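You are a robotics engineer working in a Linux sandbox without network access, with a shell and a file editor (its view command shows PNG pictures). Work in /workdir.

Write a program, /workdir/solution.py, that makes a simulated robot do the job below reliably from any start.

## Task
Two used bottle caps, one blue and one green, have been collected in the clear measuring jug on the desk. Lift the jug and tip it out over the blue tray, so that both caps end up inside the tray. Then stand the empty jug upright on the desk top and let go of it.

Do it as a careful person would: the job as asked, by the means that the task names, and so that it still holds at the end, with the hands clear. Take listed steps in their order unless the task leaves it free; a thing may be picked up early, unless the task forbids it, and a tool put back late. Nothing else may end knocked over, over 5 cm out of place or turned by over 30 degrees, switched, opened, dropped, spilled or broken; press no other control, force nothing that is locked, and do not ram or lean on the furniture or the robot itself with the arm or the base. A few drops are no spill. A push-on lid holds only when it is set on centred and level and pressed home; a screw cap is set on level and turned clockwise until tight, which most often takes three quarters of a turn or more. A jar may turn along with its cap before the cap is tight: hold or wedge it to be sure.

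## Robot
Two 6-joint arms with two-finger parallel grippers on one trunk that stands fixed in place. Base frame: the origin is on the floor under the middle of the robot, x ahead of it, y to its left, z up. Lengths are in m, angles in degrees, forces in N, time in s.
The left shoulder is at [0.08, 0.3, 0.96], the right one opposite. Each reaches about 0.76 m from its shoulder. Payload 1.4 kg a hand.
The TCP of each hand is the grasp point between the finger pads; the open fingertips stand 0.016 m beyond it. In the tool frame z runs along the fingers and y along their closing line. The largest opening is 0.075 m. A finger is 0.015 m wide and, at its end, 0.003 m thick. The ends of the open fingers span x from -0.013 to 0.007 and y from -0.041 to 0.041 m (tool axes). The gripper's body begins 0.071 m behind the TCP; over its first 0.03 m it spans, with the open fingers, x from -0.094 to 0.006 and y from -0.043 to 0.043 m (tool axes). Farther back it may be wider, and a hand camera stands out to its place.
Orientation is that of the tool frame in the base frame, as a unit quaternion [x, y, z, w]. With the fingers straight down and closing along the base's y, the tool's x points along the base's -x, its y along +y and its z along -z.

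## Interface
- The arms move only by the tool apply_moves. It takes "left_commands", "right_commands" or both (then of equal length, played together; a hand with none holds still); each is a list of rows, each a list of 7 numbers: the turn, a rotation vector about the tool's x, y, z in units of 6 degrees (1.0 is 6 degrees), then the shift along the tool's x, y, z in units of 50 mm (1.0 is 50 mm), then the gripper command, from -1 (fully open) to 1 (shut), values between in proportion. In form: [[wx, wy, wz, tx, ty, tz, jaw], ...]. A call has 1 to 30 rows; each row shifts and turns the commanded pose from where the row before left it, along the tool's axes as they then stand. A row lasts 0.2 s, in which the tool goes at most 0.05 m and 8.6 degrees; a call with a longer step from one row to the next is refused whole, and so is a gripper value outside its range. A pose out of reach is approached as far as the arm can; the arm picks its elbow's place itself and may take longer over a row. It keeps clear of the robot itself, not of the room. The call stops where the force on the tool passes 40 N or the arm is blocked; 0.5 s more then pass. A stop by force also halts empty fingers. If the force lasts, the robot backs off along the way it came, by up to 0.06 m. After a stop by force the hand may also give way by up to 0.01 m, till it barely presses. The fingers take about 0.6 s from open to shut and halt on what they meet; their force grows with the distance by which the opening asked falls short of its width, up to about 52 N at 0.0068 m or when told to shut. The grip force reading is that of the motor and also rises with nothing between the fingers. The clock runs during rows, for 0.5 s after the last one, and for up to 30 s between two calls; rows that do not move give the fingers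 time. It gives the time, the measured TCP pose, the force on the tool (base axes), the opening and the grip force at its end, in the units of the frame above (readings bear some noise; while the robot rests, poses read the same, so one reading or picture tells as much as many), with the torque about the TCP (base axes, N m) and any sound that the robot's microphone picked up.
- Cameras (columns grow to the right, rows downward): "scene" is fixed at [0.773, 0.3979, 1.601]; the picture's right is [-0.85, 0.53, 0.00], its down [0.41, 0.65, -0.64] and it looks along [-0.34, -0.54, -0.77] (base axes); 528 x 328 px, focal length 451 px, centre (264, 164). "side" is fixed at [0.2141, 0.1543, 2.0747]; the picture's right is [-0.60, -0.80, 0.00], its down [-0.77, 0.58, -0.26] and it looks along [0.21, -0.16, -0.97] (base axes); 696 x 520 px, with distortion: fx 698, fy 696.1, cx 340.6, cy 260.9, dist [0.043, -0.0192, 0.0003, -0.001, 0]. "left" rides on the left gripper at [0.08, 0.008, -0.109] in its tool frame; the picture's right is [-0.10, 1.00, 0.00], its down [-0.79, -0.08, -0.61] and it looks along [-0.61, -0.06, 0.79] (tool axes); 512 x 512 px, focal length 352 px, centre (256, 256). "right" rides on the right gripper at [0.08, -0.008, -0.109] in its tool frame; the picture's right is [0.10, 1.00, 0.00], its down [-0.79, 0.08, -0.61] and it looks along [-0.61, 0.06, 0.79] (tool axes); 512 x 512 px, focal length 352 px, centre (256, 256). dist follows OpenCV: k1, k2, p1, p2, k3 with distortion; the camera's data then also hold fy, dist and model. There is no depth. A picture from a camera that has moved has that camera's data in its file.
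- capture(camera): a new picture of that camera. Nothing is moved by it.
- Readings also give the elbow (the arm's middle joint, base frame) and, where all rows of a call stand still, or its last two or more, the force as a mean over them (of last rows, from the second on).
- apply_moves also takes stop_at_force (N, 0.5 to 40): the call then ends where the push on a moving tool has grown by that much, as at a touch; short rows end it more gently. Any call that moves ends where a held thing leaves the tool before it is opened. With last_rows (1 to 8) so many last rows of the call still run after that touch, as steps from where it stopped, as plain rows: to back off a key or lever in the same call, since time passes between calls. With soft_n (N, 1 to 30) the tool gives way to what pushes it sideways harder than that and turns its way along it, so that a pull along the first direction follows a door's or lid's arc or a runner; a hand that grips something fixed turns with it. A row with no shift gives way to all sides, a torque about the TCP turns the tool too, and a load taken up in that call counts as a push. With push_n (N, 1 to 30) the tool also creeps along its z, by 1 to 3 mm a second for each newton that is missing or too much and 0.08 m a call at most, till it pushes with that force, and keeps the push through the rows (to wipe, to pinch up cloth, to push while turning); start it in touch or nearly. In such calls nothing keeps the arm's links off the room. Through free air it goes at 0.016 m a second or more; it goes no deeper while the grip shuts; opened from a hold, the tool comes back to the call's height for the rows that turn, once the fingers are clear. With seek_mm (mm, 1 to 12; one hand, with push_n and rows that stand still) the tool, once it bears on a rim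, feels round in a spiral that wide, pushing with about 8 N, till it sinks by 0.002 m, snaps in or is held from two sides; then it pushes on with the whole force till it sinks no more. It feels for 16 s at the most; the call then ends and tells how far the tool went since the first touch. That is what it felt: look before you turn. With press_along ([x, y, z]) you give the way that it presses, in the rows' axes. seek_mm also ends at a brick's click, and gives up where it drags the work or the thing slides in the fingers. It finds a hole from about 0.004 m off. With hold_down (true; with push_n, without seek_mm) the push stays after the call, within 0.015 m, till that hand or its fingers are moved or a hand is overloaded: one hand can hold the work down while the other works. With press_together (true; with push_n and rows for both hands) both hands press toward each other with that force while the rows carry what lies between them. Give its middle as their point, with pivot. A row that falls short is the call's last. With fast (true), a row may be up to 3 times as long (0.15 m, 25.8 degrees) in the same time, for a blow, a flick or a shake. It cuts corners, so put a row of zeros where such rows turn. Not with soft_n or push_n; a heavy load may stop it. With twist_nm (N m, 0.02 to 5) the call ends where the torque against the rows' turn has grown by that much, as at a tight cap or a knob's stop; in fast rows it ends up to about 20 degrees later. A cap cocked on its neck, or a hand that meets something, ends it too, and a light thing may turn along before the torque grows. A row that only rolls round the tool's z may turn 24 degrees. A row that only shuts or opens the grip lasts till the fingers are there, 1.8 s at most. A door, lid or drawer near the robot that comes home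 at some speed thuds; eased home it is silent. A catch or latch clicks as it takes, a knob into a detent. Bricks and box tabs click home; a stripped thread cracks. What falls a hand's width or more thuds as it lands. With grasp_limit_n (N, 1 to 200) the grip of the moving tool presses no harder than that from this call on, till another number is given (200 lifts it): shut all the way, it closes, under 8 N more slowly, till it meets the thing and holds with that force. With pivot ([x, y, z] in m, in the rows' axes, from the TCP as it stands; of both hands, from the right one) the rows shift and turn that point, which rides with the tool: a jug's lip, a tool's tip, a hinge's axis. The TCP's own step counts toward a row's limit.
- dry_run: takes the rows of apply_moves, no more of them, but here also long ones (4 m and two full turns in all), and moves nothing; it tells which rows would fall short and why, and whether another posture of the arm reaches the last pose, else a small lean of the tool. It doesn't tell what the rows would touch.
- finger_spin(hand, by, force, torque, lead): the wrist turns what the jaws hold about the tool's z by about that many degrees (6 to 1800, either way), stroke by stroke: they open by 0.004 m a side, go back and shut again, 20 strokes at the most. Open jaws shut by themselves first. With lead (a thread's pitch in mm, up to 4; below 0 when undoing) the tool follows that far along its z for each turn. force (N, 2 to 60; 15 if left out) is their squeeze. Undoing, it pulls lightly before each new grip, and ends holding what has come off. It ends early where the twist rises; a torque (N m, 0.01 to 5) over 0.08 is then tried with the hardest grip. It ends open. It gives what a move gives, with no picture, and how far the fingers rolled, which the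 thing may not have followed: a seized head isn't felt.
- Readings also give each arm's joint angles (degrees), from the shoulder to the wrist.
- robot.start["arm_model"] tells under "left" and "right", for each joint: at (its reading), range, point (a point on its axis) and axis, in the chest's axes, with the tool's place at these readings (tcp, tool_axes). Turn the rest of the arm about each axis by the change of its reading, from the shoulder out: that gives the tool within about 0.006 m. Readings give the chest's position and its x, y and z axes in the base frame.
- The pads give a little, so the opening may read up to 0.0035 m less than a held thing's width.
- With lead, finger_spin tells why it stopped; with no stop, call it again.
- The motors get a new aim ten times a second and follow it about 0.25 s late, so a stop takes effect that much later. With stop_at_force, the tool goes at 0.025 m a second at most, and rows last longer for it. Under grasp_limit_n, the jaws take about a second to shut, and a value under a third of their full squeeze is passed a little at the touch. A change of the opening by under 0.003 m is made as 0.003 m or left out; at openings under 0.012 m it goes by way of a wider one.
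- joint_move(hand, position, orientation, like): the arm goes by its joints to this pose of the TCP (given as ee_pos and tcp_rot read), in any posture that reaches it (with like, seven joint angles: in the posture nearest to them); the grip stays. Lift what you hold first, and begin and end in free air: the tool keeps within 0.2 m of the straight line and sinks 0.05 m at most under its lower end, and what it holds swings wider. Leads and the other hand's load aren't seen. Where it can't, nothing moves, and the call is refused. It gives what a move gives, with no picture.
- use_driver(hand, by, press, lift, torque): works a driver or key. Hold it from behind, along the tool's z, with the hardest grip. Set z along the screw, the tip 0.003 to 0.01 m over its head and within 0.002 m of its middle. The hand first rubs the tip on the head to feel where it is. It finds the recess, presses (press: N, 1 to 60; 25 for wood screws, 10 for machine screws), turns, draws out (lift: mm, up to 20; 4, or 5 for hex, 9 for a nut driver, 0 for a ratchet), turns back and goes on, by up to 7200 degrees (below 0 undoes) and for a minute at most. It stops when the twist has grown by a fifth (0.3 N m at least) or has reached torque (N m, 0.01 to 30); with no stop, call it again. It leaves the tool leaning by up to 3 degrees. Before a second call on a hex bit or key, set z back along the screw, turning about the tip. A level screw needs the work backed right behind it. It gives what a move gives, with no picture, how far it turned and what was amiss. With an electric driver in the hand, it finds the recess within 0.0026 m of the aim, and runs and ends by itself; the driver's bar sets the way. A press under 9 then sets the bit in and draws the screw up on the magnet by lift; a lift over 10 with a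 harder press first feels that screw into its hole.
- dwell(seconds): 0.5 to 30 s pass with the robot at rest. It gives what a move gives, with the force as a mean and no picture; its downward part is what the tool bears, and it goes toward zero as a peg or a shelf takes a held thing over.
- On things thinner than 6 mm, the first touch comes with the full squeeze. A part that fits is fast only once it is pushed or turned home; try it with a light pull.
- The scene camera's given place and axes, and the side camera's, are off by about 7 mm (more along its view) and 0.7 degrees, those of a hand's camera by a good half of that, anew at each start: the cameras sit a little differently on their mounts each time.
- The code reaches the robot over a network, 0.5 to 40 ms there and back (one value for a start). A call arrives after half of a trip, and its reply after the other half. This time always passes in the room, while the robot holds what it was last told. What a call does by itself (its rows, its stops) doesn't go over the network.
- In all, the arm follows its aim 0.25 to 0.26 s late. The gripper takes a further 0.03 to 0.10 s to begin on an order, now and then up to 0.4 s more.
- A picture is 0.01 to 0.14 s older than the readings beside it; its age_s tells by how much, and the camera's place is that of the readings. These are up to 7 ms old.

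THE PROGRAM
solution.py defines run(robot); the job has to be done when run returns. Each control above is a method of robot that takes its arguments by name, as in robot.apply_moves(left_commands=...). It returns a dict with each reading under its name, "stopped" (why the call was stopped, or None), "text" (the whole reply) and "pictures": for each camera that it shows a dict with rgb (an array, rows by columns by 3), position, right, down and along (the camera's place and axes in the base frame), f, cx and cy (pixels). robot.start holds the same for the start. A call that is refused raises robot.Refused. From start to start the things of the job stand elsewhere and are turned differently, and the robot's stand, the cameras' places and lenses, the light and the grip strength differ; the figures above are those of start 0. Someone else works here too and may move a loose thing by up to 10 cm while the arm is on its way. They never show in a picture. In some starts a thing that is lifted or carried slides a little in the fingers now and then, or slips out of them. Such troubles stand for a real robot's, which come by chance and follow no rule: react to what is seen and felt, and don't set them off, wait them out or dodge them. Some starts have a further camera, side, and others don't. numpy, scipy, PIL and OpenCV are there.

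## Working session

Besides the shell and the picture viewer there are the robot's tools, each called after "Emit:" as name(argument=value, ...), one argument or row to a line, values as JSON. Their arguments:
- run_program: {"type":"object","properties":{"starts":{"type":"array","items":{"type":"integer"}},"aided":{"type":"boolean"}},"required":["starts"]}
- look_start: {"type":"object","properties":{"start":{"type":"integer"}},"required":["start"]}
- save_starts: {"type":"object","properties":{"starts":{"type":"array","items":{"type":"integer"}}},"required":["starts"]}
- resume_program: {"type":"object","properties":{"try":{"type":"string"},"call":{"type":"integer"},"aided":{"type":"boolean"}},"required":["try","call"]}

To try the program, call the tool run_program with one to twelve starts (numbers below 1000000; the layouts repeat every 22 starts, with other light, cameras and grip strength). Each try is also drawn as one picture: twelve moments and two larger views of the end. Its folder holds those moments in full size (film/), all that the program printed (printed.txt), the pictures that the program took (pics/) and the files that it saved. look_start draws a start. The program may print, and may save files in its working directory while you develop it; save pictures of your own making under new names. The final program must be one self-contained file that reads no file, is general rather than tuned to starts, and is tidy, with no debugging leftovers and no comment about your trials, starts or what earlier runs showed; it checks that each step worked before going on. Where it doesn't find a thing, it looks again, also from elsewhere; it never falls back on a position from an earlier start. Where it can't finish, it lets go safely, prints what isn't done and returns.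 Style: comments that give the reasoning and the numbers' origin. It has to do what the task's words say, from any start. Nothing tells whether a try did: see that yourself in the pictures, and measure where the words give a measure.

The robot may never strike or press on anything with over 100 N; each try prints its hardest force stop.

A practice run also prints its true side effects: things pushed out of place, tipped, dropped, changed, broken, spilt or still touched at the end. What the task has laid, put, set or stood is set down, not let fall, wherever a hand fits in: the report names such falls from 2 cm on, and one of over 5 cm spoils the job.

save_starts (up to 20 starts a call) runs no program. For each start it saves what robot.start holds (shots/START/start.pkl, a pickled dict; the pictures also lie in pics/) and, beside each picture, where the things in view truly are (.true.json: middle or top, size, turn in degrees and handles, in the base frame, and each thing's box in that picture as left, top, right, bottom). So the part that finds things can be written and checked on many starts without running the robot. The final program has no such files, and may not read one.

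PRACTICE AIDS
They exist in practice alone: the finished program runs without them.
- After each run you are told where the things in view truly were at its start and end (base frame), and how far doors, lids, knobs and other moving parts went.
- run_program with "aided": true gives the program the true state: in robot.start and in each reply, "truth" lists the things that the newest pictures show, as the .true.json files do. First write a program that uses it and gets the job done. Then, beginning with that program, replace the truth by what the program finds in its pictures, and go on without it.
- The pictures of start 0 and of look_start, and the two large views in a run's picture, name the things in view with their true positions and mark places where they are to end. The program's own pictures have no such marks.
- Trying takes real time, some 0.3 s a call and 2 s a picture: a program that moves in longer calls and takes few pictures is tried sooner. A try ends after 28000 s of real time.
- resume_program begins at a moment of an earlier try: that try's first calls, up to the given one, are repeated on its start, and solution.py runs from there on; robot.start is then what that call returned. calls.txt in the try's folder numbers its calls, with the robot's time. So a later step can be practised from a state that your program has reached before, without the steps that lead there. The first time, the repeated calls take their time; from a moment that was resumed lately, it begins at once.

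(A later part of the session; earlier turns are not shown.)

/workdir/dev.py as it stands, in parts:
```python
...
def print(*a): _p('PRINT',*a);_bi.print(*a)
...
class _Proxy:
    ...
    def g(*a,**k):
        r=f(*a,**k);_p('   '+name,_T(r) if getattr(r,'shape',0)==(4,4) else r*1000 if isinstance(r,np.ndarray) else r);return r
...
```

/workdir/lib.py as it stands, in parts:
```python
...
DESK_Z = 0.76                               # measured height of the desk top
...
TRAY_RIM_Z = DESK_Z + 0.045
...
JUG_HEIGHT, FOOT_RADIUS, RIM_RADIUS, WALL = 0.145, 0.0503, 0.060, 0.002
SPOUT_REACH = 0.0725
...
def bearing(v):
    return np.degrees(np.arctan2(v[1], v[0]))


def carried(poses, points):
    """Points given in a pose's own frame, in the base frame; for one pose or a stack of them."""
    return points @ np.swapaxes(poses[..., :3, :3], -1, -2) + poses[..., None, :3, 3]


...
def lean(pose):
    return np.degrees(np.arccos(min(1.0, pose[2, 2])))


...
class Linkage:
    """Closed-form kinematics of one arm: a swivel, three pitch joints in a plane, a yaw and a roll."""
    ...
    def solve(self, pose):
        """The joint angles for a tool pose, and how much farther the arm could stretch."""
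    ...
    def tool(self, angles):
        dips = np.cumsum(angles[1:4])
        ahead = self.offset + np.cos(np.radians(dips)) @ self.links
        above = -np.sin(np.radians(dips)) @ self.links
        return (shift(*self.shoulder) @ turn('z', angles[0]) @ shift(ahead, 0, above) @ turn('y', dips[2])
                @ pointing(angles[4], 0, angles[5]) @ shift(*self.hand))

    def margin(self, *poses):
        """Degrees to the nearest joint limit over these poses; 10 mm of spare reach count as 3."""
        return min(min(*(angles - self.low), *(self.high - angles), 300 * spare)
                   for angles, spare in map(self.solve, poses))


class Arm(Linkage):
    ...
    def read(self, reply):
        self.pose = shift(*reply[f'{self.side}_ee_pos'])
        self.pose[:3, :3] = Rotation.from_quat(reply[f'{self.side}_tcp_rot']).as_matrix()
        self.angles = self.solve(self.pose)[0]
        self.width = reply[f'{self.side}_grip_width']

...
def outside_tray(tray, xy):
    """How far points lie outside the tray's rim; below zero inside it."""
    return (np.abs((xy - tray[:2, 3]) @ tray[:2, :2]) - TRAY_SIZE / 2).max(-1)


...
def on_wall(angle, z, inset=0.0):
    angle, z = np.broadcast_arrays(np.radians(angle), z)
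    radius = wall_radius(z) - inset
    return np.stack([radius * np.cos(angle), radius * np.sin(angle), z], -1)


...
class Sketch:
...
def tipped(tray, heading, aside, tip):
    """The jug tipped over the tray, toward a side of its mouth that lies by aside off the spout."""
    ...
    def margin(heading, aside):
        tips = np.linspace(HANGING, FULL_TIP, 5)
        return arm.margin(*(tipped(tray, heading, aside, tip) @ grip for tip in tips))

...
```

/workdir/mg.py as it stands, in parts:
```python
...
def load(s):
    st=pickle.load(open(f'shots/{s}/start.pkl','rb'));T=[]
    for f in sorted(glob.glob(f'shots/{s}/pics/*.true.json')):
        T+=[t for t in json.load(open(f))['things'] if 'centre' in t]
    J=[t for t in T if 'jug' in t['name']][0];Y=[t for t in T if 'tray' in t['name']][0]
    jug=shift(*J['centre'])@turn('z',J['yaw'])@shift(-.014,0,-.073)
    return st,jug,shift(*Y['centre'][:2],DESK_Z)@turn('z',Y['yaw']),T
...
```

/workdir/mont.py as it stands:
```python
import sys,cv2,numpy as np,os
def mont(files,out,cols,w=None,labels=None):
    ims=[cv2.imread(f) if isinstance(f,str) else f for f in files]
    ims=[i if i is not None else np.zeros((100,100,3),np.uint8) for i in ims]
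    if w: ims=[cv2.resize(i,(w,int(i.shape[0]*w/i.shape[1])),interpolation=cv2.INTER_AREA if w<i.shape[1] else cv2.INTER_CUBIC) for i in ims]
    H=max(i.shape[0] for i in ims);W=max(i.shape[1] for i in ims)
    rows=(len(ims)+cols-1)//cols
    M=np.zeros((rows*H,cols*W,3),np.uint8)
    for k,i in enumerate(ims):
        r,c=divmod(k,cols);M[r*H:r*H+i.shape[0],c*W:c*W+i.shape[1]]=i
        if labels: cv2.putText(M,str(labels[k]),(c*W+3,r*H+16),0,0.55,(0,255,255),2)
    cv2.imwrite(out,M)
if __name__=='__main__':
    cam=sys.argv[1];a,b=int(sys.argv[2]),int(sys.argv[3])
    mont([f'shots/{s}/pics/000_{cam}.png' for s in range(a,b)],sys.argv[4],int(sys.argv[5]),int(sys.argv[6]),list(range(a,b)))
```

```bash
cd /workdir && cat dev.py tr.sh sm.py x6.py x1.py; ls runs | tail -20
```

```text
# ======== DEV ONLY
import pickle as _pk,traceback as _tb,builtins as _bi,sys as _sys
np.set_printoptions(precision=1,suppress=True,linewidth=200)
_LOG=open('trace.txt','w');_REC=[];_S={}
def _p(*a): _LOG.write(f"{_S.get('t',0):6.1f} "+' '.join(map(str,a))+'\n');_LOG.flush()
def print(*a): _p('PRINT',*a);_bi.print(*a)
def _who(n=2):
    f=_sys._getframe(n);o=[]
    while f and len(o)<3:
        if f.f_code.co_name[0] not in '_<': o.append(f.f_code.co_name)
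        f=f.f_back
    return '<'.join(o)
def _T(T): return f"{T[:3,3]*1000} h{bearing(T[:3,0]):.0f} l{lean(T):.1f}"
class _Proxy:
    def __init__(s,r): s.r=r;s.start=r.start;s.Refused=r.Refused;s.n=0
    def _note(s,rep):
        s.n+=1;_S['t']=rep.get('t',_S.get('t',0));_S['n']=s.n
        h=[l for l in rep['text'].split('\n') if 'heard' in l]
        if h or rep.get('stopped'): _p('   !!',h,rep.get('stopped'))
        if 'truth' in rep: _S['truth']=rep['truth']
        sd=_S['job'].arm.side if 'job' in _S and hasattr(_S['job'],'arm') else 'right'
        if sd+'_gripper_force' in rep: _S['F']=rep[sd+'_gripper_force']
        return rep
    def apply_moves(s,**k):
        rep=s._note(s.r.apply_moves(**k))
        if rep.get('stopped'): _p('ROWS',[[round(x,3) for x in r] for v in k.values() for r in v],repr(rep['text']))
        return rep
    def dwell(s,**k): return s._note(s.r.dwell(**k))
    def capture(s,camera):
        rep=s._note(s.r.capture(camera=camera));j=_S['job']
        _REC.append(dict(n=s.n,t=_S['t'],who=_who(),cam=camera,pic=rep['pictures'][camera],truth=rep.get('truth'),pose=j.arm.pose,w=j.arm.width,jug=j.jug,grip=j.grip,tray=j.tray))
        if 'truth' in rep: _p('   truth',camera,[(t['name'][-4:],t['centre'],t['yaw'],t['tilt']) for t in rep['truth'] if any(k in t['name'] for k in('jug','tray','cap'))])
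        return rep
_move=Arm.move
def _mv(s,*g,**k):
    try: _move(s,*g,**k)
    finally: _p(f"#{_S.get('n')} move",_who(),s.side[0],g[-1][:3,3]*1000,'err',(s.pose-g[-1])[:3,3]*1000,between(g[-1],s.pose)[0],'sag',s.sag,f'm{s.margin(g[-1]):.0f} w{s.width*1000:.1f} F{_S.get("F")}')
Arm.move=_mv
_track=track
def track(v,g,m,d,maps=None):
    q,T=_track(v,g,m,d,maps)
    if 'find_held' in _who(): return q,T
    a=_S['job'].arm;G=np.linalg.inv(T)@a.pose
    if maps is None: _REC[-1].update(fit=T,guess=g,pos=v.position.copy(),q=q)
    _p('   track',_who(),f'q{q:.2f}',_T(T),'d',between(g,T)[0],(carried(T,BAR_MIDDLE)-carried(g,BAR_MIDDLE))[0]*1000,'TCP',G[:3,3]*1000,f'yaw{bearing(G[:3,2]):.0f} pit{-np.degrees(np.arcsin(G[2,2])):.0f} roll{np.degrees(np.arctan2(G[2,1],-G[2,0])):.0f} w{a.width*1000:.1f}',MOUNT_OFFSETS[a.mount_votes.argmax()]*1000 if a.opening==OPEN else '')
    return q,T
_fh=find_held
def find_held(v,tool,g,g0):
    q,T=_fh(v,tool,g,g0);G=np.linalg.inv(T)@tool;_REC[-1].update(fit=T,pos=v.position.copy(),q=q)
    _p('   track',_who(),f'q{q:.2f}',_T(T),'TCP',G[:3,3]*1000,f'yaw{bearing(G[:3,2]):.0f} pit{-np.degrees(np.arcsin(G[2,2])):.0f} roll{np.degrees(np.arctan2(G[2,1],-G[2,0])):.0f} w{_S["job"].arm.width*1000:.1f}')
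    return q,T
def _wrap(name):
    f=globals()[name]
    def g(*a,**k):
        r=f(*a,**k);_p('   '+name,_T(r) if getattr(r,'shape',0)==(4,4) else r*1000 if isinstance(r,np.ndarray) else r);return r
    globals()[name]=g
for _n in('find_tray','find_caps','holds_a_cap','caps_in_tray','plan_pour'): _wrap(_n)
_init=Job.__init__
def _ini(s,r): _S['job']=s;_init(s,r)
Job.__init__=_ini
_run=run
def run(robot):
    try: _run(_Proxy(robot))
    except Exception: _p(_tb.format_exc());raise
    finally: _pk.dump(_REC,open('log.pkl','wb'))
#!/bin/bash
grep -E "${2:-move|PRINT|!!|see_grip}" runs/$1*/trace.txt | sed -E 's/ sag \[[^]]*\]//; s/<work//; s/<let_go//; s/<run//; s/ +/ /g; s/track see_grip<[a-z_<]*/G/; s/move //' | cut -c1-150
import sys,glob,re
for d in sorted(glob.glob(f'runs/{sys.argv[1]}*'),key=lambda d:(d[:8],int(d.split('start')[1].split('_')[0]))):
    L=open(d+'/trace.txt').read().split('\n')
    def q(k):
        v=[float(re.search(r' q(-?[\d.]+)',l).group(1)) for l in L if 'track '+k in l];return f'{min(v):.2f}'[1:] if v else '-'
    g=[re.search(r'TCP \[(.*?)\] yaw(-?\d+).*roll(-?\d+) w([\d.]+)',l).groups() for l in L if 'track see_grip' in l]
    g=[(round(float(a.split()[0])),round(float(a.split()[1])),int(y),int(r),float(w)) for a,y,r,w in g];o=[]
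    for k,x in enumerate(g):
        if k==0 or max(abs(a-b) for a,b in zip(x,last))>2: o.append(f'{k}:{x[0]},{x[1]}y{x[2]}r{x[3]}w{x[4]}');last=x
    print(d[5:],'F',q('follow'),'G',q('see_grip'),'B',q('back_out'),' '.join(o),[l[7:] for l in L if ('PRINT' in l and 'Done:' not in l) or ('!!' in l and 'None' not in l) or 'Error' in l] or '')

# ---- practice only: one extra lift and set-down first
_wk=Job.work
def _work(s):
    try: s.survey();s.take()
    except Setback as e: print('pre',e)
    return _wk(s)
Job.work=_work

# ---- practice only: loosen the grip once, to test the reaction
import os as _os
_case=int(_os.getcwd().split('start')[1].split('_')[0])%8
def _loosen(s,w=.021,n=5):
    a=s.arm;_S['done']=1
    for lim,k in((w,n),(0,4)):
        a.read(s.robot.apply_moves(**{a.side+'_commands':[[0,0,0,0,0,0,1-2*lim/OPEN]]*k}))
    _p('LOOSEN',w,a.width,_S['F'])
_ca=Job.carry
def _carry(s,*j,**k):
    w=_sys._getframe(1).f_code.co_name
    who,n=[('take',1),('take',2),('take',4),('set_down',1),('set_down',3),('set_down',5),('set_down',6),('set_down',7)][_case]
    if len(j) in(4,8) and 'done' not in _S and w==who:
        _ca(s,*j[:n],**k);_loosen(s);j=j[n:]
    if j: _ca(s,*j,**k)
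Job.carry=_carry
034_start51
034_start53
034_start54
034_start55
034_start57
035_start101
035_start102
035_start103
035_start104
035_start105
035_start106
035_start107
035_start108
035_start109
035_start110
035_start111
035_start310
036_start104
036_start109
036_start95
```

```bash
cd /workdir && ./tr.sh 035_start109; echo; cat runs/035_start109/printed.txt | tail -20; ls runs/035_start109 runs/035_start109/film
```

```text
 2.8 #1 travel<park l [ 289.4 460.6 1039.9] err [-2. -1.2 1.6] [ 0. -0.3 0.3] m35 w74.9 F0.0
 7.1 #4 travel<look_at<survey r [520. -67.1 981. ] err [-0.6 0.2 0.4] [-0.2 -0.1 0.2] m22 w74.9 F0.0
 11.5 #6 take r [543.3 -51.6 955.3] err [ 0.1 -0.5 -3.8] [ 0.4 0.2 -0.3] m15 w74.9 F0.0
 14.8 #8 take r [606.6 -71. 894.5] err [-0.3 0.7 -1.8] [ 0.4 -0.3 -0.1] m17 w40.9 F0.0
 17.5 #10 take r [644.2 -75.7 883.5] err [ 0.3 -1.7 -0.5] [-0.1 0.1 -0.1] m20 w40.9 F0.2
 19.8 #12 take r [643.8 -72.2 884. ] err [ 0.1 -0.5 -0.8] [-0.1 -0.3 0.3] m19 w40.9 F0.0
 22.4 #14 take r [661.9 -71.7 884.4] err [-0.3 1.3 1.5] [-0.2 -0.3 0.2] m19 w40.9 F0.0
 24.7 #16 take r [663.2 -74.6 884.3] err [0.4 0.7 0.3] [-0.1 0.2 -0.1] m19 w40.9 F0.0
 27.2 #18 take r [679.3 -74.5 883.3] err [0.5 0.1 1. ] [-0.1 0.3 0. ] m20 w40.9 F0.0
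 30.1 G q0.81 [672.2 -7.8 746.4] h-87 l4.1 TCP [ 73.1 -3.3 135.5] yaw82 pit-1 roll100 w12.3
 32.7 #22 carry<take r [679.2 -71.9 919.4] err [ -2.8 -3.2 -22. ] [ 3.1 -0.4 -2. ] m19 w12.3 F58.8
 34.1 #23 carry<take r [683.9 -68.3 969.9] err [-1.6 -0.8 -4. ] [ 0.5 -0.1 -0.8] m33 w12.3 F59.5
 34.1 G q0.76 [675.9 -74.6 812.1] h-87 l30.7 TCP [ 73.4 -3.6 135.4] yaw82 pit-1 roll100 w12.3
 36.9 #25 carry<take r [ 685.4 -67.1 1000.7] err [-2. 1. -1.9] [0.2 0.5 0. ] m31 w12.3 F59.1
 36.9 G q0.81 [ 680.4 -139.9 864.4] h-83 l57.6 TCP [ 74. -3.6 134.3] yaw82 pit-0 roll100 w12.3
 41.2 #27 carry<pour r [ 429.8 -251.2 1011.9] err [ 0.1 1. 11.9] [-1.5 -1. -0.6] m13 w10.5 F59.0
 41.2 G q0.79 [ 431.5 -307.6 882.5] h-56 l50.0 TCP [ 73.3 -4.2 133.7] yaw73 pit-3 roll95 w10.5
 56.6 #32 carry<pour r [ 429.1 -251.5 1011. ] err [ 0. -0.7 -12.6] [2.4 2.4 0.9] m-1 w9.8 F58.6
 59.5 #33 carry<set_down r [ 704.3 -135.9 999.7] err [ -1.9 0.6 -14.1] [ 0.4 1. -0.6] m24 w9.5 F58.6
 59.5 G q0.75 [ 705.8 -198.4 847. ] h-78 l52.6 TCP [ 70.9 -11.2 134.3] yaw70 pit-2 roll89 w9.5
 66.2 #35 carry<set_down r [ 695.5 -134.6 968.2] err [ 1.9 1.2 -4.5] [ 0.6 0.4 -1. ] m23 w9.5 F59.0
 66.2 G q0.76 [ 700.4 -140.6 811.7] h-87 l30.5 TCP [ 70.4 -11.4 134.5] yaw70 pit-1 roll89 w9.5
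 69.5 #37 carry<set_down r [ 691.4 -136.3 898.7] err [ 0.2 -0.4 -6.5] [ 0.8 -0. -0.9] m28 w9.5 F58.8
 69.5 G q0.76 [691.7 -73.9 753.5] h-89 l5.2 TCP [ 70.2 -11.4 134.6] yaw70 pit-1 roll89 w9.5
 71.8 #39 carry<land<set_down r [ 690.6 -136.7 883.9] err [-0.5 1.1 0.7] [-0.1 0.1 0.3] m27 w9.5 F58.8
 72.9 #40 carry<land<set_down r [ 690.6 -136.7 875.9] err [ 0.9 -1.4 6.8] [-0.5 -0.2 0.6] m26 w9.5 F59.0
 77.3 #43 back_out r [ 667.5 -143.1 884.4] err [ 0.2 -0.6 0.7] [ 0.1 -0.2 0.2] m20 w41.3 F0.1
 79.5 #44 back_out r [ 576.6 -117.9 958. ] err [-2. 0.8 2.8] [-0.4 0.3 -0.2] m19 w41.3 F0.0
 81.6 #47 travel<look_at<survey r [ 555.5 -121.5 981. ] err [ 0.2 0.1 -0.3] [-0.1 -0.1 0.1] m22 w74.9 F0.1
 87.3 #49 travel<park<missing_caps r [ 289.4 -460.6 1039.9] err [-2.5 -0.3 2.5] [-0. -0.8 0.1] m35 w74.9 F0.1
 89.0 #52 travel<park r [ 289.4 -460.6 1039.9] err [-1.7 0.6 -5.4] [-0.2 1.4 0.1] m35 w74.9 F0.0
 89.0 PRINT Done: both caps are in the tray and the empty jug stands on the desk.

Done: both caps are in the tray and the empty jug stands on the desk.
runs/035_start109:
calls.txt
film
film.png
log.pkl
pics
printed.txt
solution.py
trace.txt

runs/035_start109/film:
00_0s.png
01_3s.png
02_17s.png
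03_25s.png
04_37s.png
05_46s.png
06_59s.png
07_66s.png
08_77s.png
09_80s.png
10_87s.png
11_89s.png
```

```bash
cd /workdir && grep -E "truth (scene|right)|move carry|see_grip|plan_pour" runs/036_start109/trace.txt | cut -c1-260
```

```text
   2.8    truth scene [(' jug', [0.671, -0.014, 0.833], -90.0, 1), ('tray', [0.406, -0.121, 0.782], 147.0, 0), (' cap', [0.69, -0.02, 0.77], -90.0, 1), (' cap', [0.65, 0.02, 0.771], -90.0, 1)]
   7.1    truth right [(' jug', [0.671, -0.014, 0.833], -90.0, 1), ('tray', [0.406, -0.121, 0.782], 147.0, 0), (' cap', [0.69, -0.02, 0.77], -90.0, 1), (' cap', [0.65, 0.02, 0.771], -90.0, 1)]
   7.1    plan_pour (290, -5)
  10.8    truth right [(' jug', [0.671, -0.014, 0.833], -90.0, 1), ('tray', [0.406, -0.121, 0.782], 147.0, 0), (' cap', [0.69, -0.02, 0.77], -90.0, 1), (' cap', [0.65, 0.02, 0.771], -90.0, 1)]
  13.7    truth right [(' jug', [0.671, -0.014, 0.833], -90.0, 1), ('tray', [0.406, -0.121, 0.782], 147.0, 0), (' cap', [0.69, -0.02, 0.77], -90.0, 1), (' cap', [0.65, 0.02, 0.771], -90.0, 1)]
  16.2    truth right [(' jug', [0.671, -0.014, 0.833], -90.0, 1), ('tray', [0.406, -0.121, 0.782], 147.0, 0), (' cap', [0.69, -0.02, 0.77], -90.0, 1), (' cap', [0.65, 0.02, 0.771], -90.0, 1)]
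  18.3    truth right [(' jug', [0.671, -0.014, 0.833], -90.0, 1), ('tray', [0.406, -0.121, 0.782], 147.0, 0), (' cap', [0.69, -0.02, 0.77], -90.0, 1), (' cap', [0.65, 0.02, 0.771], -90.0, 1)]
  20.6    truth right [(' jug', [0.671, -0.014, 0.833], -90.0, 1), ('tray', [0.406, -0.121, 0.782], 147.0, 0), (' cap', [0.69, -0.02, 0.77], -90.0, 1), (' cap', [0.65, 0.02, 0.771], -90.0, 1)]
  23.2    truth right [(' jug', [0.671, -0.016, 0.833], -89.0, 1), ('tray', [0.406, -0.121, 0.782], 147.0, 0), (' cap', [0.691, -0.02, 0.77], -89.0, 1), (' cap', [0.65, 0.019, 0.771], -89.0, 1)]
  25.8    truth right [(' jug', [0.666, -0.018, 0.834], -83.0, 2), ('tray', [0.406, -0.121, 0.782], 147.0, 0), (' cap', [0.686, -0.021, 0.771], -84.0, 2), (' cap', [0.637, 0.016, 0.773], -83.0, 2)]
  25.8    track see_grip<check_hold<take q0.71 [666.2  -7.2 747.5] h-83 l4.8 TCP [ 73.3  -3.3 134.9] yaw78 pit-2 roll100 w12.3
  31.5 #20 move carry<take<run r [679.  -72.4 918.6] err [ -1.8   0.3 -19. ] [ 2.7 -0.1 -2.7] sag [-0.  -0.7 -0.5 -1.8 -0.2  0.5] m20 w12.3 F58.2
  33.1 #21 move carry<take<run r [683.7 -69.4 969.2] err [-1.2 -0.9 -5.5] [ 0.8  0.1 -0.4] sag [-0.  -0.7 -1.  -2.   0.   0.4] m31 w12.3 F59.1
  33.1    truth right [(' jug', [0.672, -0.047, 0.891], -87.0, 27), ('tray', [0.406, -0.121, 0.782], 147.0, 0), (' cap', [0.675, -0.035, 0.814], -134.0, 27), (' cap', [0.646, -0.043, 0.819], -86.0, 27)]
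  33.1    track see_grip<check_hold<take q0.69 [675.2 -72.6 810. ] h-87 l29.6 TCP [ 73.7  -2.5 135. ] yaw78 pit-1 roll99 w12.3
  35.7 #23 move carry<take<run r [ 686.2  -68.4 1000.4] err [ 0.6 -1.2 -0.1] [ 0.2 -0.1 -0.1] sag [ 0.  -0.7 -0.9 -2.1  0.2  0.4] m31 w12.3 F59.0
  35.7    truth right [(' jug', [0.677, -0.085, 0.925], -86.0, 55), ('tray', [0.406, -0.121, 0.782], 147.0, 0), (' cap', [0.684, -0.109, 0.852], -143.0, 55), (' cap', [0.654, -0.114, 0.859], -83.0, 55)]
  35.7    track see_grip<check_hold<take q0.75 [ 683.2 -142.2  865.1] h-84 l57.1 TCP [ 73.9  -2.8 134.5] yaw78 pit-2 roll99 w12.3
  38.2 #25 move carry<set_down<let_go r [ 768.8 -145.8 1000.4] err [-2.2 -0.1  1. ] [ 0.3 -0.   0.3] sag [-0.1 -0.  -1.9 -2.   0.5  0.3] m16 w12.3 F59.3
  38.2    truth right [(' jug', [0.758, -0.162, 0.927], -86.0, 55), ('tray', [0.406, -0.121, 0.782], 147.0, 0), (' cap', [0.769, -0.187, 0.855], -120.0, 55), (' cap', [0.739, -0.189, 0.858], -69.0, 55)]
  38.2    track see_grip<set_down<let_go q0.77 [ 762.7 -218.   865.8] h-84 l56.8 TCP [ 74.   -2.7 134.5] yaw78 pit-2 roll99 w12.3
  41.3 #27 move carry<set_down<let_go r [ 767.2 -147.   969.3] err [2.3 3.7 1.9] [-0.6  0.7 -0.3] sag [-0.1 -0.3 -0.5 -2.5 -0.4  0.7] m17 w11.9 F58.7
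  41.3    truth right [(' jug', [0.761, -0.122, 0.899], -87.0, 28), ('tray', [0.406, -0.121, 0.782], 147.0, 0), (' cap', [0.771, -0.111, 0.822], -110.0, 28), (' cap', [0.742, -0.115, 0.825], -80.0, 28)]
  41.3    track see_grip<set_down<let_go q0.66 [ 763.7 -147.2  817.4] h-86 l30.2 TCP [ 74.   -2.6 135. ] yaw78 pit-2 roll100 w11.9
  44.3 #29 move carry<set_down<let_go r [ 763.5 -149.3  898.7] err [-1.5 -2.9 -7.1] [ 0.7 -0.4 -0.5] sag [ 0.  -0.4 -1.3 -2.4 -0.3  0.9] m17 w11.9 F59.4
  44.3    truth right [(' jug', [0.753, -0.097, 0.839], -89.0, 2), ('tray', [0.406, -0.121, 0.782], 147.0, 0), (' cap', [0.763, -0.053, 0.776], -110.0, 2), (' cap', [0.733, -0.057, 0.777], -94.0, 2)]
  44.3    track see_grip<set_down<let_go q0.71 [754.  -84.8 753.5] h-89 l4.7 TCP [ 73.3  -3.1 135.3] yaw78 pit-2 roll100 w11.9
  46.4 #31 move carry<land<set_down r [ 762.2 -149.2  884. ] err [ 0.6 -1.1  1.1] [-0.  -0.2  0.2] sag [ 0.  -0.4 -1.3 -2.4 -0.3  0.9] m16 w11.9 F58.4
  47.5 #32 move carry<land<set_down r [ 762.2 -149.2  876. ] err [ 0.6 -0.4  7.7] [-0.6 -0.   0.1] sag [ 0.  -0.2 -0.2  0.2 -0.   0.1] m16 w11.9 F59.2
  48.9    truth right [(' jug', [0.756, -0.096, 0.832], -89.0, 0), ('tray', [0.406, -0.121, 0.782], 147.0, 0), (' cap', [0.768, -0.051, 0.77], -110.0, 0), (' cap', [0.738, -0.055, 0.77], -94.0, 0)]
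  53.7    truth scene [(' jug', [0.756, -0.096, 0.832], -89.0, 0), ('tray', [0.406, -0.121, 0.782], 147.0, 0), (' cap', [0.768, -0.051, 0.77], -110.0, 0), (' cap', [0.738, -0.055, 0.77], -94.0, 0)]
  55.7    truth right [(' jug', [0.756, -0.096, 0.832], -89.0, 0), ('tray', [0.406, -0.121, 0.782], 147.0, 0), (' cap', [0.768, -0.051, 0.77], -110.0, 0), (' cap', [0.738, -0.055, 0.77], -94.0, 0)]
  55.7    plan_pour (290, -5)
  59.4    truth right [(' jug', [0.756, -0.096, 0.832], -89.0, 0), ('tray', [0.406, -0.121, 0.782], 147.0, 0), (' cap', [0.768, -0.051, 0.77], -110.0, 0), (' cap', [0.738, -0.055, 0.77], -94.0, 0)]
  62.3    truth right [(' jug', [0.756, -0.096, 0.832], -89.0, 0), ('tray', [0.406, -0.121, 0.782], 147.0, 0), (' cap', [0.768, -0.051, 0.77], -110.0, 0), (' cap', [0.738, -0.055, 0.77], -94.0, 0)]
  65.1    truth right [(' jug', [0.756, -0.096, 0.832], -89.0, 0), ('tray', [0.406, -0.121, 0.782], 147.0, 0), (' cap', [0.768, -0.051, 0.77], -110.0, 0), (' cap', [0.738, -0.055, 0.77], -94.0, 0)]
  67.3    truth right [(' jug', [0.756, -0.096, 0.832], -89.0, 0), ('tray', [0.406, -0.121, 0.782], 147.0, 0), (' cap', [0.768, -0.051, 0.77], -110.0, 0), (' cap', [0.738, -0.055, 0.77], -94.0, 0)]
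  70.1    truth right [(' jug', [0.756, -0.096, 0.832], -89.0, 0), ('tray', [0.406, -0.121, 0.782], 147.0, 0), (' cap', [0.768, -0.051, 0.77], -110.0, 0), (' cap', [0.738, -0.055, 0.77], -94.0, 0)]
  72.7    truth right [(' jug', [0.756, -0.096, 0.832], -88.0, 0), ('tray', [0.406, -0.121, 0.782], 147.0, 0), (' cap', [0.767, -0.051, 0.77], -109.0, 0), (' cap', [0.737, -0.056, 0.77], -93.0, 0)]
  75.6    truth right [(' jug', [0.756, -0.099, 0.833], -87.0, 0), ('tray', [0.406, -0.121, 0.782], 147.0, 0), (' cap', [0.766, -0.055, 0.77], -108.0, 0), (' cap', [0.736, -0.06, 0.77], -91.0, 0)]
  75.6    track see_grip<check_hold<take q0.81 [758.  -89.3 746.4] h-87 l3.4 TCP [ 72.3  -2.  135.5] yaw82 pit-0 roll100 w12.6
  81.6 #55 move carry<take<work r [ 765.1 -152.4  919.3] err [ -3.1  -1.2 -27.8] [ 3.8 -0.4 -2. ] sag [ 0.  -0.9 -0.6 -1.6 -0.1  0.7] m18 w12.6 F59.2
  83.0 #56 move carry<take<work r [ 768.5 -148.7  969.4] err [ 0.2 -0.7 -2.7] [ 0.8  0.1 -0.2] sag [ 0.1 -0.9 -0.6 -2.1  0.1  0.6] m17 w12.6 F59.3
  83.0    truth right [(' jug', [0.76, -0.13, 0.894], -87.0, 28), ('tray', [0.406, -0.121, 0.782], 147.0, 0), (' cap', [0.771, -0.119, 0.817], -110.0, 28), (' cap', [0.741, -0.123, 0.819], -92.0, 28)]
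  83.0    track see_grip<check_hold<take q0.74 [ 763.  -154.   813.2] h-86 l30.0 TCP [ 72.6  -2.1 135.5] yaw82 pit-0 roll100 w12.6
  85.7 #58 move carry<take<work r [ 769.6 -147.8 1000. ] err [-0.7  0.7 -3.5] [0.1 0.3 0.4] sag [ 0.  -1.  -1.  -2.   0.   0.1] m15 w11.9 F59.3
  85.7    truth right [(' jug', [0.76, -0.163, 0.921], -81.0, 53), ('tray', [0.406, -0.121, 0.782], 147.0, 0), (' cap', [0.77, -0.185, 0.848], -115.0, 53), (' cap', [0.74, -0.189, 0.852], -89.0, 53)]
  85.7    track see_grip<check_hold<take q0.76 [ 764.5 -215.9  859.8] h-79 l55.2 TCP [ 73.2  -2.6 134.4] yaw80 pit-0 roll98 w11.9
  85.7    plan_pour (300, -10)
  93.7 #60 move carry<pour<work r [ 448.  -243.8 1010.7] err [1.  0.2 9.7] [-1.1 -0.8 -0.6] sag [ 0.1 -0.5 -0.4 -1.9 -0.1  0. ] m20 w10.1 F58.9
  93.7    truth right [(' jug', [0.433, -0.256, 0.95], -49.0, 49), ('tray', [0.406, -0.121, 0.782], 147.0, 0), (' cap', [0.444, -0.271, 0.875], -80.0, 49), (' cap', [0.416, -0.284, 0.879], -55.0, 49)]
  93.7    track see_grip<check_hold<pour q0.68 [ 448.2 -306.3  881.6] h-47 l50.5 TCP [ 71.4  -3.5 134.5] yaw73 pit-4 roll93 w10.1
  93.7    truth scene [(' jug', [0.432, -0.256, 0.95], -49.0, 49), ('tray', [0.406, -0.121, 0.782], 147.0, 0), (' cap', [0.444, -0.271, 0.875], -80.0, 49), (' cap', [0.416, -0.283, 0.879], -51.0, 49)]
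 106.8 #65 move carry<pour<work r [ 446.6 -243.3 1009.5] err [-0.2 -0.6 -3.8] [0.7 0.6 0.3] sag [ 0.1 -0.4 -0.5 -2.5  0.1  0.1] m7 w10.1 F58.7
 110.0 #66 move carry<set_down<let_go r [ 765.8 -152.   998.5] err [-0.5 -1.  -5.7] [0.1 0.4 0. ] sag [ 0.2 -0.6 -1.  -2.1 -0.2 -0. ] m17 w10.1 F59.5
 110.0    truth right [(' jug', [0.759, -0.173, 0.921], -85.0, 54), ('tray', [0.406, -0.121, 0.782], 147.0, 0), (' cap', [0.419, -0.077, 0.769], -169.0, 180), (' cap', [0.336, -0.08, 0.769], 100.0, 180)]
 110.0    track see_grip<set_down<let_go q0.73 [ 765.6 -226.8  859.4] h-83 l57.1 TCP [ 71.8  -3.6 134.4] yaw73 pit-4 roll93 w10.1
 113.3 #68 move carry<set_down<let_go r [ 764.5 -152.9  968.3] err [ 0.2  2.7 -3.3] [ 0.2  0.2 -0.7] sag [ 0.1 -0.8 -0.6 -2.3 -0.1  0.6] m17 w10.1 F59.1
 113.3    truth right [(' jug', [0.757, -0.133, 0.894], -87.0, 28), ('tray', [0.406, -0.121, 0.782], 147.0, 0), (' cap', [0.419, -0.077, 0.769], -169.0, 180), (' cap', [0.336, -0.08, 0.769], 100.0, 180)]
 113.3    track see_grip<set_down<let_go q0.66 [ 761.1 -157.3  813.2] h-86 l30.6 TCP [ 71.   -3.4 134.4] yaw73 pit-4 roll93 w10.1
 116.7 #70 move carry<set_down<let_go r [ 761.9 -154.6  898.1] err [-1.7  1.6 -3.7] [ 0.3  0.2 -0.8] sag [ 0.  -0.7 -1.2 -2.1 -0.2  1.2] m17 w10.1 F59.1
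 116.7    truth right [(' jug', [0.752, -0.103, 0.842], -87.0, 1), ('tray', [0.406, -0.121, 0.782], 147.0, 0), (' cap', [0.419, -0.077, 0.769], -169.0, 180), (' cap', [0.336, -0.08, 0.769], 100.0, 180)]
 116.7    track see_grip<set_down<let_go q0.71 [753.7 -90.  756. ] h-87 l4.2 TCP [ 70.6  -3.3 134.8] yaw73 pit-4 roll93 w10.1
 119.4 #72 move carry<land<set_down r [ 761.3 -154.8  883.6] err [ 0.6 -1.7  1.6] [-0.1 -0.5  0.3] sag [ 0.  -0.7 -1.2 -2.1 -0.2  1.2] m16 w10.1 F58.6
 120.5 #73 move carry<land<set_down r [ 761.3 -154.8  875.6] err [1.5 0.3 8.1] [-0.9 -0.2  0.4] sag [-0.   0.  -0.3  0.2  0.   0.2] m15 w10.1 F58.9
 121.8    truth right [(' jug', [0.756, -0.101, 0.832], -87.0, 0), ('tray', [0.406, -0.121, 0.782], 147.0, 0), (' cap', [0.419, -0.077, 0.769], -169.0, 180), (' cap', [0.336, -0.08, 0.769], 100.0, 180)]
 127.3    truth scene [(' jug', [0.756, -0.101, 0.832], -87.0, 0), ('tray', [0.406, -0.121, 0.782], 147.0, 0), (' cap', [0.419, -0.077, 0.769], -169.0, 180), (' cap', [0.336, -0.08, 0.769], 100.0, 180)]
 129.4    truth right [(' jug', [0.756, -0.101, 0.832], -87.0, 0), ('tray', [0.406, -0.121, 0.782], 147.0, 0), (' cap', [0.419, -0.077, 0.769], -169.0, 180), (' cap', [0.336, -0.08, 0.769], 100.0, 180)]
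 135.4    truth scene [(' jug', [0.756, -0.101, 0.832], -87.0, 0), ('tray', [0.406, -0.121, 0.782], 147.0, 0), (' cap', [0.419, -0.077, 0.769], -169.0, 180), (' cap', [0.336, -0.08, 0.769], 100.0, 180)]
```

View /workdir/runs/035_start109/film/05_46s.png

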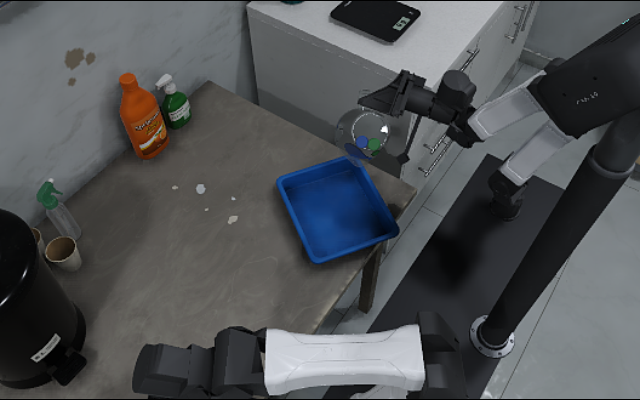

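```bash
cd /workdir && cat runs/035_start109/calls.txt | sed -n 25,36p | cut -c1-300; grep -E "plan_pour|find_tray" runs/035_start109/trace.txt; cat lv.py | head -40; cat col.py
```

```text
25 36.9 s apply_moves
26 36.9 s capture
27 41.2 s apply_moves
28 41.2 s capture
29 46.4 s capture
30 46.4 s capture
31 53.3 s apply_moves
32 56.6 s apply_moves
33 59.5 s apply_moves
34 59.5 s capture
35 66.2 s apply_moves
36 66.2 s capture
   2.8    find_tray [ 390. -114.  760.] h147 l0.0
   7.1    plan_pour (290, -5)
  36.9    plan_pour (290, -5)
  41.2    find_tray [ 390. -114.  760.] h147 l0.0
  79.5    find_tray [ 384. -102.  760.] h147 l0.0
  87.3    find_tray [ 384. -102.  760.] h147 l0.0
  87.3    find_tray [ 408. -114.  760.] h147 l0.0
import sys,pickle,glob,cv2
from lib import *
from mont import mont
def show(d,t0,t1,cams,fit=True):
    ims=[];lab=[]
    for e in pickle.load(open(glob.glob(f'runs/{d}')[0]+'/log.pkl','rb')):
        if t0<=e['t']<=t1 and e['cam'] in cams:
            v=View(e['pic']);im=np.clip(v.rgb[...,::-1]*120/np.percentile(v.rgb.mean(2),70),0,255).astype(np.uint8).copy()
            if 'fit' in e and fit:
                v.position=e['pos']
                for u,w in np.clip(Sketch(v,None,e['fit']).pixels,-9,999): cv2.circle(im,(int(u),int(w)),1,(0,255,255),-1)
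            ims.append(im);lab.append(f"{d[-3:]} {e['t']:.0f}s w{e['w']*1000:.1f} q{e.get('q',0):.2f}")
    return ims,lab
if __name__=='__main__':
    ims,lab=show(sys.argv[1],float(sys.argv[2]),float(sys.argv[3]),sys.argv[4].split(','))
    mont(ims,'v/a.png',int(sys.argv[5]),int(sys.argv[6]),lab)
import pickle,json,glob,numpy as np,cv2
from vis import *
from mont import mont
np.set_printoptions(precision=2,suppress=True,linewidth=200)
def load(s):
    st=pickle.load(open(f'shots/{s}/start.pkl','rb'));T=[]
    for f in sorted(glob.glob(f'shots/{s}/pics/*.true.json')):
        for t in json.load(open(f))['things']:
            if 'centre' in t and not any(t['name']==u['name'] and t['centre']==u['centre'] for u in T): T.append(t)
    return st,T
def top(v,c,z,half,px):
    g=np.arange(-half,half+1e-9,px);X,Y=np.meshgrid(c[0]+g,c[1]+g);uv=v.project(np.stack([X,Y,X*0+z],-1)).astype(np.float32)
    return cv2.remap(v.rgb,uv,None,cv2.INTER_LINEAR)
if __name__=='__main__':
    ims=[]
    for s in range(40):
        st,T=load(s);p,R=jugtruth(T)
        caps=[np.round((np.array(t['centre'])-p)@R*1000) for t in T if 'cap' in t['name']]
        if s<22: print(s,p,caps)
        for c in('scene','side'):
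            v=View(st['pictures'][c]);im=top(v,p,.775,.09,.0012)
            ims.append(np.clip(im[...,::-1]*130/np.median(v.rgb.mean(2)),0,255).astype(np.uint8))
    mont(ims,'v/a.png',12,None,[i//2 for i in range(80)])
```

```bash
cd /workdir && cat > cl.py <<'EOF'
import sys,pickle,glob,re
from lib import *
np.set_printoptions(precision=1,suppress=True,linewidth=200)
st=pickle.load(open('shots/0/start.pkl','rb'))
CAM=np.array([0.085,-0.008,-0.12])
rim=on_wall(np.arange(0,360,10),JUG_HEIGHT);foot=on_wall(np.arange(0,360,10),0)
JP=np.vstack([rim,foot,[[-SPOUT_REACH,0,JUG_HEIGHT]]])
def one(d,verbose=False):
    L=pickle.load(open(d+'/log.pkl','rb'));tr=open(d+'/trace.txt').read()
    s=int(d.split('start')[1].split('_')[0])
    arm=Linkage(pickle.load(open(f'shots/{s%22}/start.pkl','rb')),'right')
    E=[e for e in L if 'check_hold<pour' in e['who']]
    if not E: return
    e=E[-1];g=np.linalg.inv(e['fit'])@e['pose'];tray=e['tray']
    h,a=map(int,re.findall(r'plan_pour \((\d+), (-?\d+)\)',tr)[-1])
    first=[x for x in L if 'check_hold<take' in x['who']][0]
    rows=[]
    for tip in (55,62,69,76,83,90,97,104,111,118,125):
        want=tipped(tray,h,a,tip)@g;m=arm.margin(want)
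        q=np.clip(arm.solve(want)[0],arm.low+1,arm.high-1);got=arm.tool(q)
        cam=carried(got,CAM)[0];P=carried(got@np.linalg.inv(g),JP)
        rows.append((tip,m,(cam[2]-.025-TRAY_RIM_Z)*1000,outside_tray(tray,cam[:2])*1000,(P[:,2].min()-TRAY_RIM_Z)*1000,np.degrees(np.arcsin(got[2,2])),lean(got@np.linalg.inv(g))))
    rows=np.array(rows)
    if verbose: print(rows)
    print(d[5:],'L',s%22,h,a,'minmargin %.0f cam %.0f jug %.0f up %.0f maxlean %.0f'%(rows[:,1].min(),rows[:,2].min(),rows[:,4].min(),rows[:,5].max(),rows[:,6].max()),'standz %.0f'%((first['fit'][2,3]-DESK_Z)*1000),'yaw %.0f'%bearing(g[:3,2]))
if __name__=='__main__':
    for p in sys.argv[1:]:
        D=sorted(glob.glob('runs/'+p))
        for d in D: one(d,len(D)==1)
EOF
python3 cl.py 035_start109 '035*' '031*'
```

```text
(no output)
```

```bash
cd /workdir && python3 -c "
import pickle
for e in pickle.load(open('runs/035_start109/log.pkl','rb')): print(e['n'],e['who'],e['cam'])"
```

```text
2 fixed_views<survey<work scene
3 fixed_views<survey<work side
5 look<look_at<survey right
7 look<follow<take right
9 look<follow<take right
11 look<follow<take right
13 look<follow<take right
15 look<follow<take right
17 look<follow<take right
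19 look<follow<take right
21 look<see_grip<check_hold right
24 look<see_grip<check_hold right
26 look<see_grip<check_hold right
28 look<see_grip<check_hold right
29 fixed_views<pour<work scene
30 fixed_views<pour<work side
34 look<see_grip<set_down right
36 look<see_grip<set_down right
38 look<see_grip<set_down right
42 look<back_out<let_go right
45 fixed_views<survey<work scene
46 fixed_views<survey<work side
48 look<look_at<survey right
50 fixed_views<missing_caps<work scene
51 fixed_views<missing_caps<work side
```

```bash
cd /workdir && python3 - <<'EOF'
s=open('cl.py').read()
s=s.replace("""    E=[e for e in L if 'check_hold<pour' in e['who']]
    if not E: return
    e=E[-1];""","""    K=[k for k,e in enumerate(L) if 'fixed_views<pour' in e['who']]
    if not K: return
    E=[e for e in L[:K[-1]] if 'check_hold' in e['who']]
    e=E[-1];""").replace("first=[x for x in L if 'check_hold<take' in x['who']][0]","first=E[0]")
open('cl.py','w').write(s)
EOF
python3 cl.py 035_start109 '035*' '031*'
```

```text
[[ 55.   -1.6  83.3  17.7  17.2   8.7  54.3]
 [ 62.   -4.5  64.4  19.    4.5   6.3  60.8]
 [ 69.   -8.7  41.3  22.8 -12.8   2.4  67.8]
 [ 76.  -14.2  15.   30.2 -33.8  -3.   75.4]
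 [ 83.  -18.3  -4.   37.5 -42.1  -7.1  83.7]
 [ 90.  -15.6   3.5  32.1 -33.7  -4.6  91.8]
 [ 97.  -13.9   9.6  27.  -26.8  -3.2  99.8]
 [104.  -13.   14.1  22.7 -21.8  -2.8 107.6]
 [111.  -12.9  17.1  19.1 -18.3  -3.2 115.5]
 [118.  -13.2  18.9  15.8 -15.9  -4.3 123.4]
 [125.  -13.9  20.   12.5 -13.6  -5.7 131.3]]
035_start109 L 21 290 -5 minmargin -18 cam -4 jug -42 up 9 maxlean 131 standz -14 yaw 73
035_start101 L 13 310 0 minmargin -2 cam 31 jug 17 up 13 maxlean 125 standz 10 yaw 77
035_start102 L 14 300 0 minmargin 6 cam 45 jug 28 up 7 maxlean 125 standz 5 yaw 83
035_start103 L 15 290 -5 minmargin 10 cam 49 jug 28 up 7 maxlean 125 standz -0 yaw 79
035_start104 L 16 320 0 minmargin 6 cam 39 jug 28 up 13 maxlean 125 standz 45 yaw 78
035_start105 L 17 320 0 minmargin 5 cam 39 jug 28 up 12 maxlean 125 standz 11 yaw 78
035_start106 L 18 280 -5 minmargin 12 cam 51 jug 28 up 4 maxlean 125 standz 21 yaw 81
035_start107 L 19 290 0 minmargin 10 cam 44 jug 28 up 8 maxlean 125 standz -2 yaw 82
035_start108 L 20 300 0 minmargin 11 cam 30 jug 28 up 13 maxlean 125 standz 25 yaw 77
035_start109 L 21 290 -5 minmargin -18 cam -4 jug -42 up 9 maxlean 131 standz -14 yaw 73
035_start110 L 0 300 0 minmargin 2 cam 44 jug 28 up 9 maxlean 125 standz 4 yaw 81
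035_start111 L 1 300 0 minmargin 6 cam 43 jug 28 up 8 maxlean 125 standz -15 yaw 82
035_start310 L 2 310 0 minmargin -10 cam -3 jug -19 up 18 maxlean 123 standz -8 yaw 70
031_start100 L 12 300 0 minmargin 8 cam 42 jug 28 up 9 maxlean 125 standz -1 yaw 81
031_start89 L 1 310 -5 minmargin 2 cam 40 jug 28 up 11 maxlean 125 standz -13 yaw 74
031_start90 L 2 290 0 minmargin -2 cam 30 jug 13 up 12 maxlean 125 standz -8 yaw 78
031_start91 L 3 300 0 minmargin 9 cam 43 jug 28 up 8 maxlean 125 standz 13 yaw 82
031_start92 L 4 310 0 minmargin 4 cam 42 jug 28 up 10 maxlean 125 standz 8 yaw 80
031_start93 L 5 290 0 minmargin 6 cam 41 jug 28 up 9 maxlean 125 standz 7 yaw 81
031_start94 L 6 300 0 minmargin 9 cam 43 jug 28 up 8 maxlean 125 standz 14 yaw 82
031_start95 L 7 310 5 minmargin 7 cam 37 jug 28 up 12 maxlean 125 standz 32 yaw 83
031_start96 L 8 280 -20 minmargin 10 cam 55 jug 28 up 0 maxlean 125 standz -9 yaw 75
031_start97 L 9 280 -5 minmargin 9 cam 52 jug 28 up 4 maxlean 125 standz -0 yaw 82
031_start98 L 10 320 0 minmargin 12 cam 44 jug 28 up 9 maxlean 125 standz -0 yaw 82
031_start99 L 11 300 5 minmargin 3 cam 38 jug 28 up 11 maxlean 125 standz -21 yaw 84
```

```bash
cd /workdir && cat > th.py <<'EOF'
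import sys,pickle,glob
from lib import *
np.set_printoptions(precision=0,suppress=True,linewidth=200)
# true vs fitted centre of the jug in held pictures
for d in sorted(glob.glob('runs/'+sys.argv[1])):
    print(d)
    for e in pickle.load(open(d+'/log.pkl','rb')):
        if 'see_grip' in e['who'] and e.get('truth') and 'fit' in e:
            t=[t for t in e['truth'] if 'jug' in t['name']]
            if not t: continue
            t=t[0];c=carried(e['fit'],np.array([0.014,0,0.0725]))[0]
            print(f"  {e['t']:6.1f} TCP",e['pose'][:3,3]*1000,'fit-true',(c-t['centre'])*1000,f"lean fit {lean(e['fit']):.0f} true {t['tilt']}")
EOF
python3 th.py '036*'
```

```text
runs/036_start104
    25.4 TCP [ 693. -134.  930.] fit-true [-21.   0.  43.] lean fit 9 true 3
    32.3 TCP [ 683. -140. 1014.] fit-true [-17.   2.  41.] lean fit 23 true 27
    34.9 TCP [ 679. -140. 1044.] fit-true [-15.   6.  38.] lean fit 50 true 55
    37.3 TCP [ 618. -215. 1050.] fit-true [-17.   2.  36.] lean fit 50 true 53
    39.9 TCP [ 620. -209. 1014.] fit-true [-18.   4.  39.] lean fit 23 true 27
    42.5 TCP [ 628. -204.  944.] fit-true [-22.   2.  42.] lean fit 8 true 4
    80.5 TCP [ 622. -207.  928.] fit-true [-20.   1.  40.] lean fit 9 true 1
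    87.5 TCP [ 610. -212. 1011.] fit-true [-15.   3.  38.] lean fit 21 true 28
    90.2 TCP [ 607. -215. 1042.] fit-true [-13.   7.  33.] lean fit 48 true 55
    94.0 TCP [ 530.  -42. 1008.] fit-true [-20.   7.  34.] lean fit 55 true 57
   105.6 TCP [ 608. -229. 1042.] fit-true [-14.   4.  30.] lean fit 45 true 52
   112.0 TCP [ 614. -225. 1013.] fit-true [-18.   5.  37.] lean fit 21 true 27
   115.0 TCP [ 625. -215.  938.] fit-true [-21.   3.  41.] lean fit 8 true 2
runs/036_start109
    25.8 TCP [682. -75. 884.] fit-true [  7.  -0. -14.] lean fit 5 true 2
    33.1 TCP [682. -70. 964.] fit-true [  7.  -2. -11.] lean fit 30 true 27
    35.7 TCP [ 687.  -70. 1000.] fit-true [ 8. -4. -9.] lean fit 57 true 55
    38.2 TCP [ 767. -146. 1001.] fit-true [  7.  -3. -10.] lean fit 57 true 55
    41.3 TCP [ 770. -143.  971.] fit-true [  6.  -1. -12.] lean fit 30 true 28
    44.3 TCP [ 762. -152.  892.] fit-true [  6.   1. -13.] lean fit 5 true 2
    75.6 TCP [ 766. -156.  885.] fit-true [  6.  -1. -14.] lean fit 3 true 0
    83.0 TCP [ 769. -149.  967.] fit-true [  6.   0. -11.] lean fit 30 true 28
    85.7 TCP [ 769. -147.  996.] fit-true [ 5. -1. -8.] lean fit 55 true 53
    93.7 TCP [ 449. -244. 1020.] fit-true [  6.  -4. -12.] lean fit 51 true 49
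   110.0 TCP [ 765. -153.  993.] fit-true [  7.  -1. -10.] lean fit 57 true 54
   113.3 TCP [ 765. -150.  965.] fit-true [  6.   1. -11.] lean fit 31 true 28
   116.7 TCP [ 760. -153.  894.] fit-true [  6.   3. -13.] lean fit 4 true 1
runs/036_start95
    25.8 TCP [704. -26. 918.] fit-true [-14.   6.  30.] lean fit 7 true 1
    29.8 TCP [ 700.  -33. 1002.] fit-true [-10.  10.  29.] lean fit 22 true 28
    32.3 TCP [ 696.  -36. 1029.] fit-true [-9. 13. 23.] lean fit 49 true 55
    35.1 TCP [ 686.   70. 1038.] fit-true [-12.  13.  22.] lean fit 48 true 54
    37.8 TCP [ 691.   74. 1002.] fit-true [-12.  12.  28.] lean fit 22 true 28
    40.5 TCP [696.  79. 930.] fit-true [-14.  13.  33.] lean fit 8 true 3
    84.2 TCP [703.  72. 890.] fit-true [ 8.  5. -4.] lean fit 2 true 0
    88.4 TCP [704.  72. 973.] fit-true [ 8.  2. -3.] lean fit 26 true 27
    91.3 TCP [ 704.   76. 1003.] fit-true [ 8.  5. -4.] lean fit 53 true 55
    96.2 TCP [ 324.   33. 1019.] fit-true [ 8.  1. -8.] lean fit 55 true 55
   113.1 TCP [695.  92. 997.] fit-true [ 7.  5. -8.] lean fit 53 true 55
   119.1 TCP [704.  94. 972.] fit-true [ 8.  2. -5.] lean fit 27 true 29
   122.1 TCP [699.  95. 900.] fit-true [ 9.  5. -4.] lean fit 4 true 2
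```

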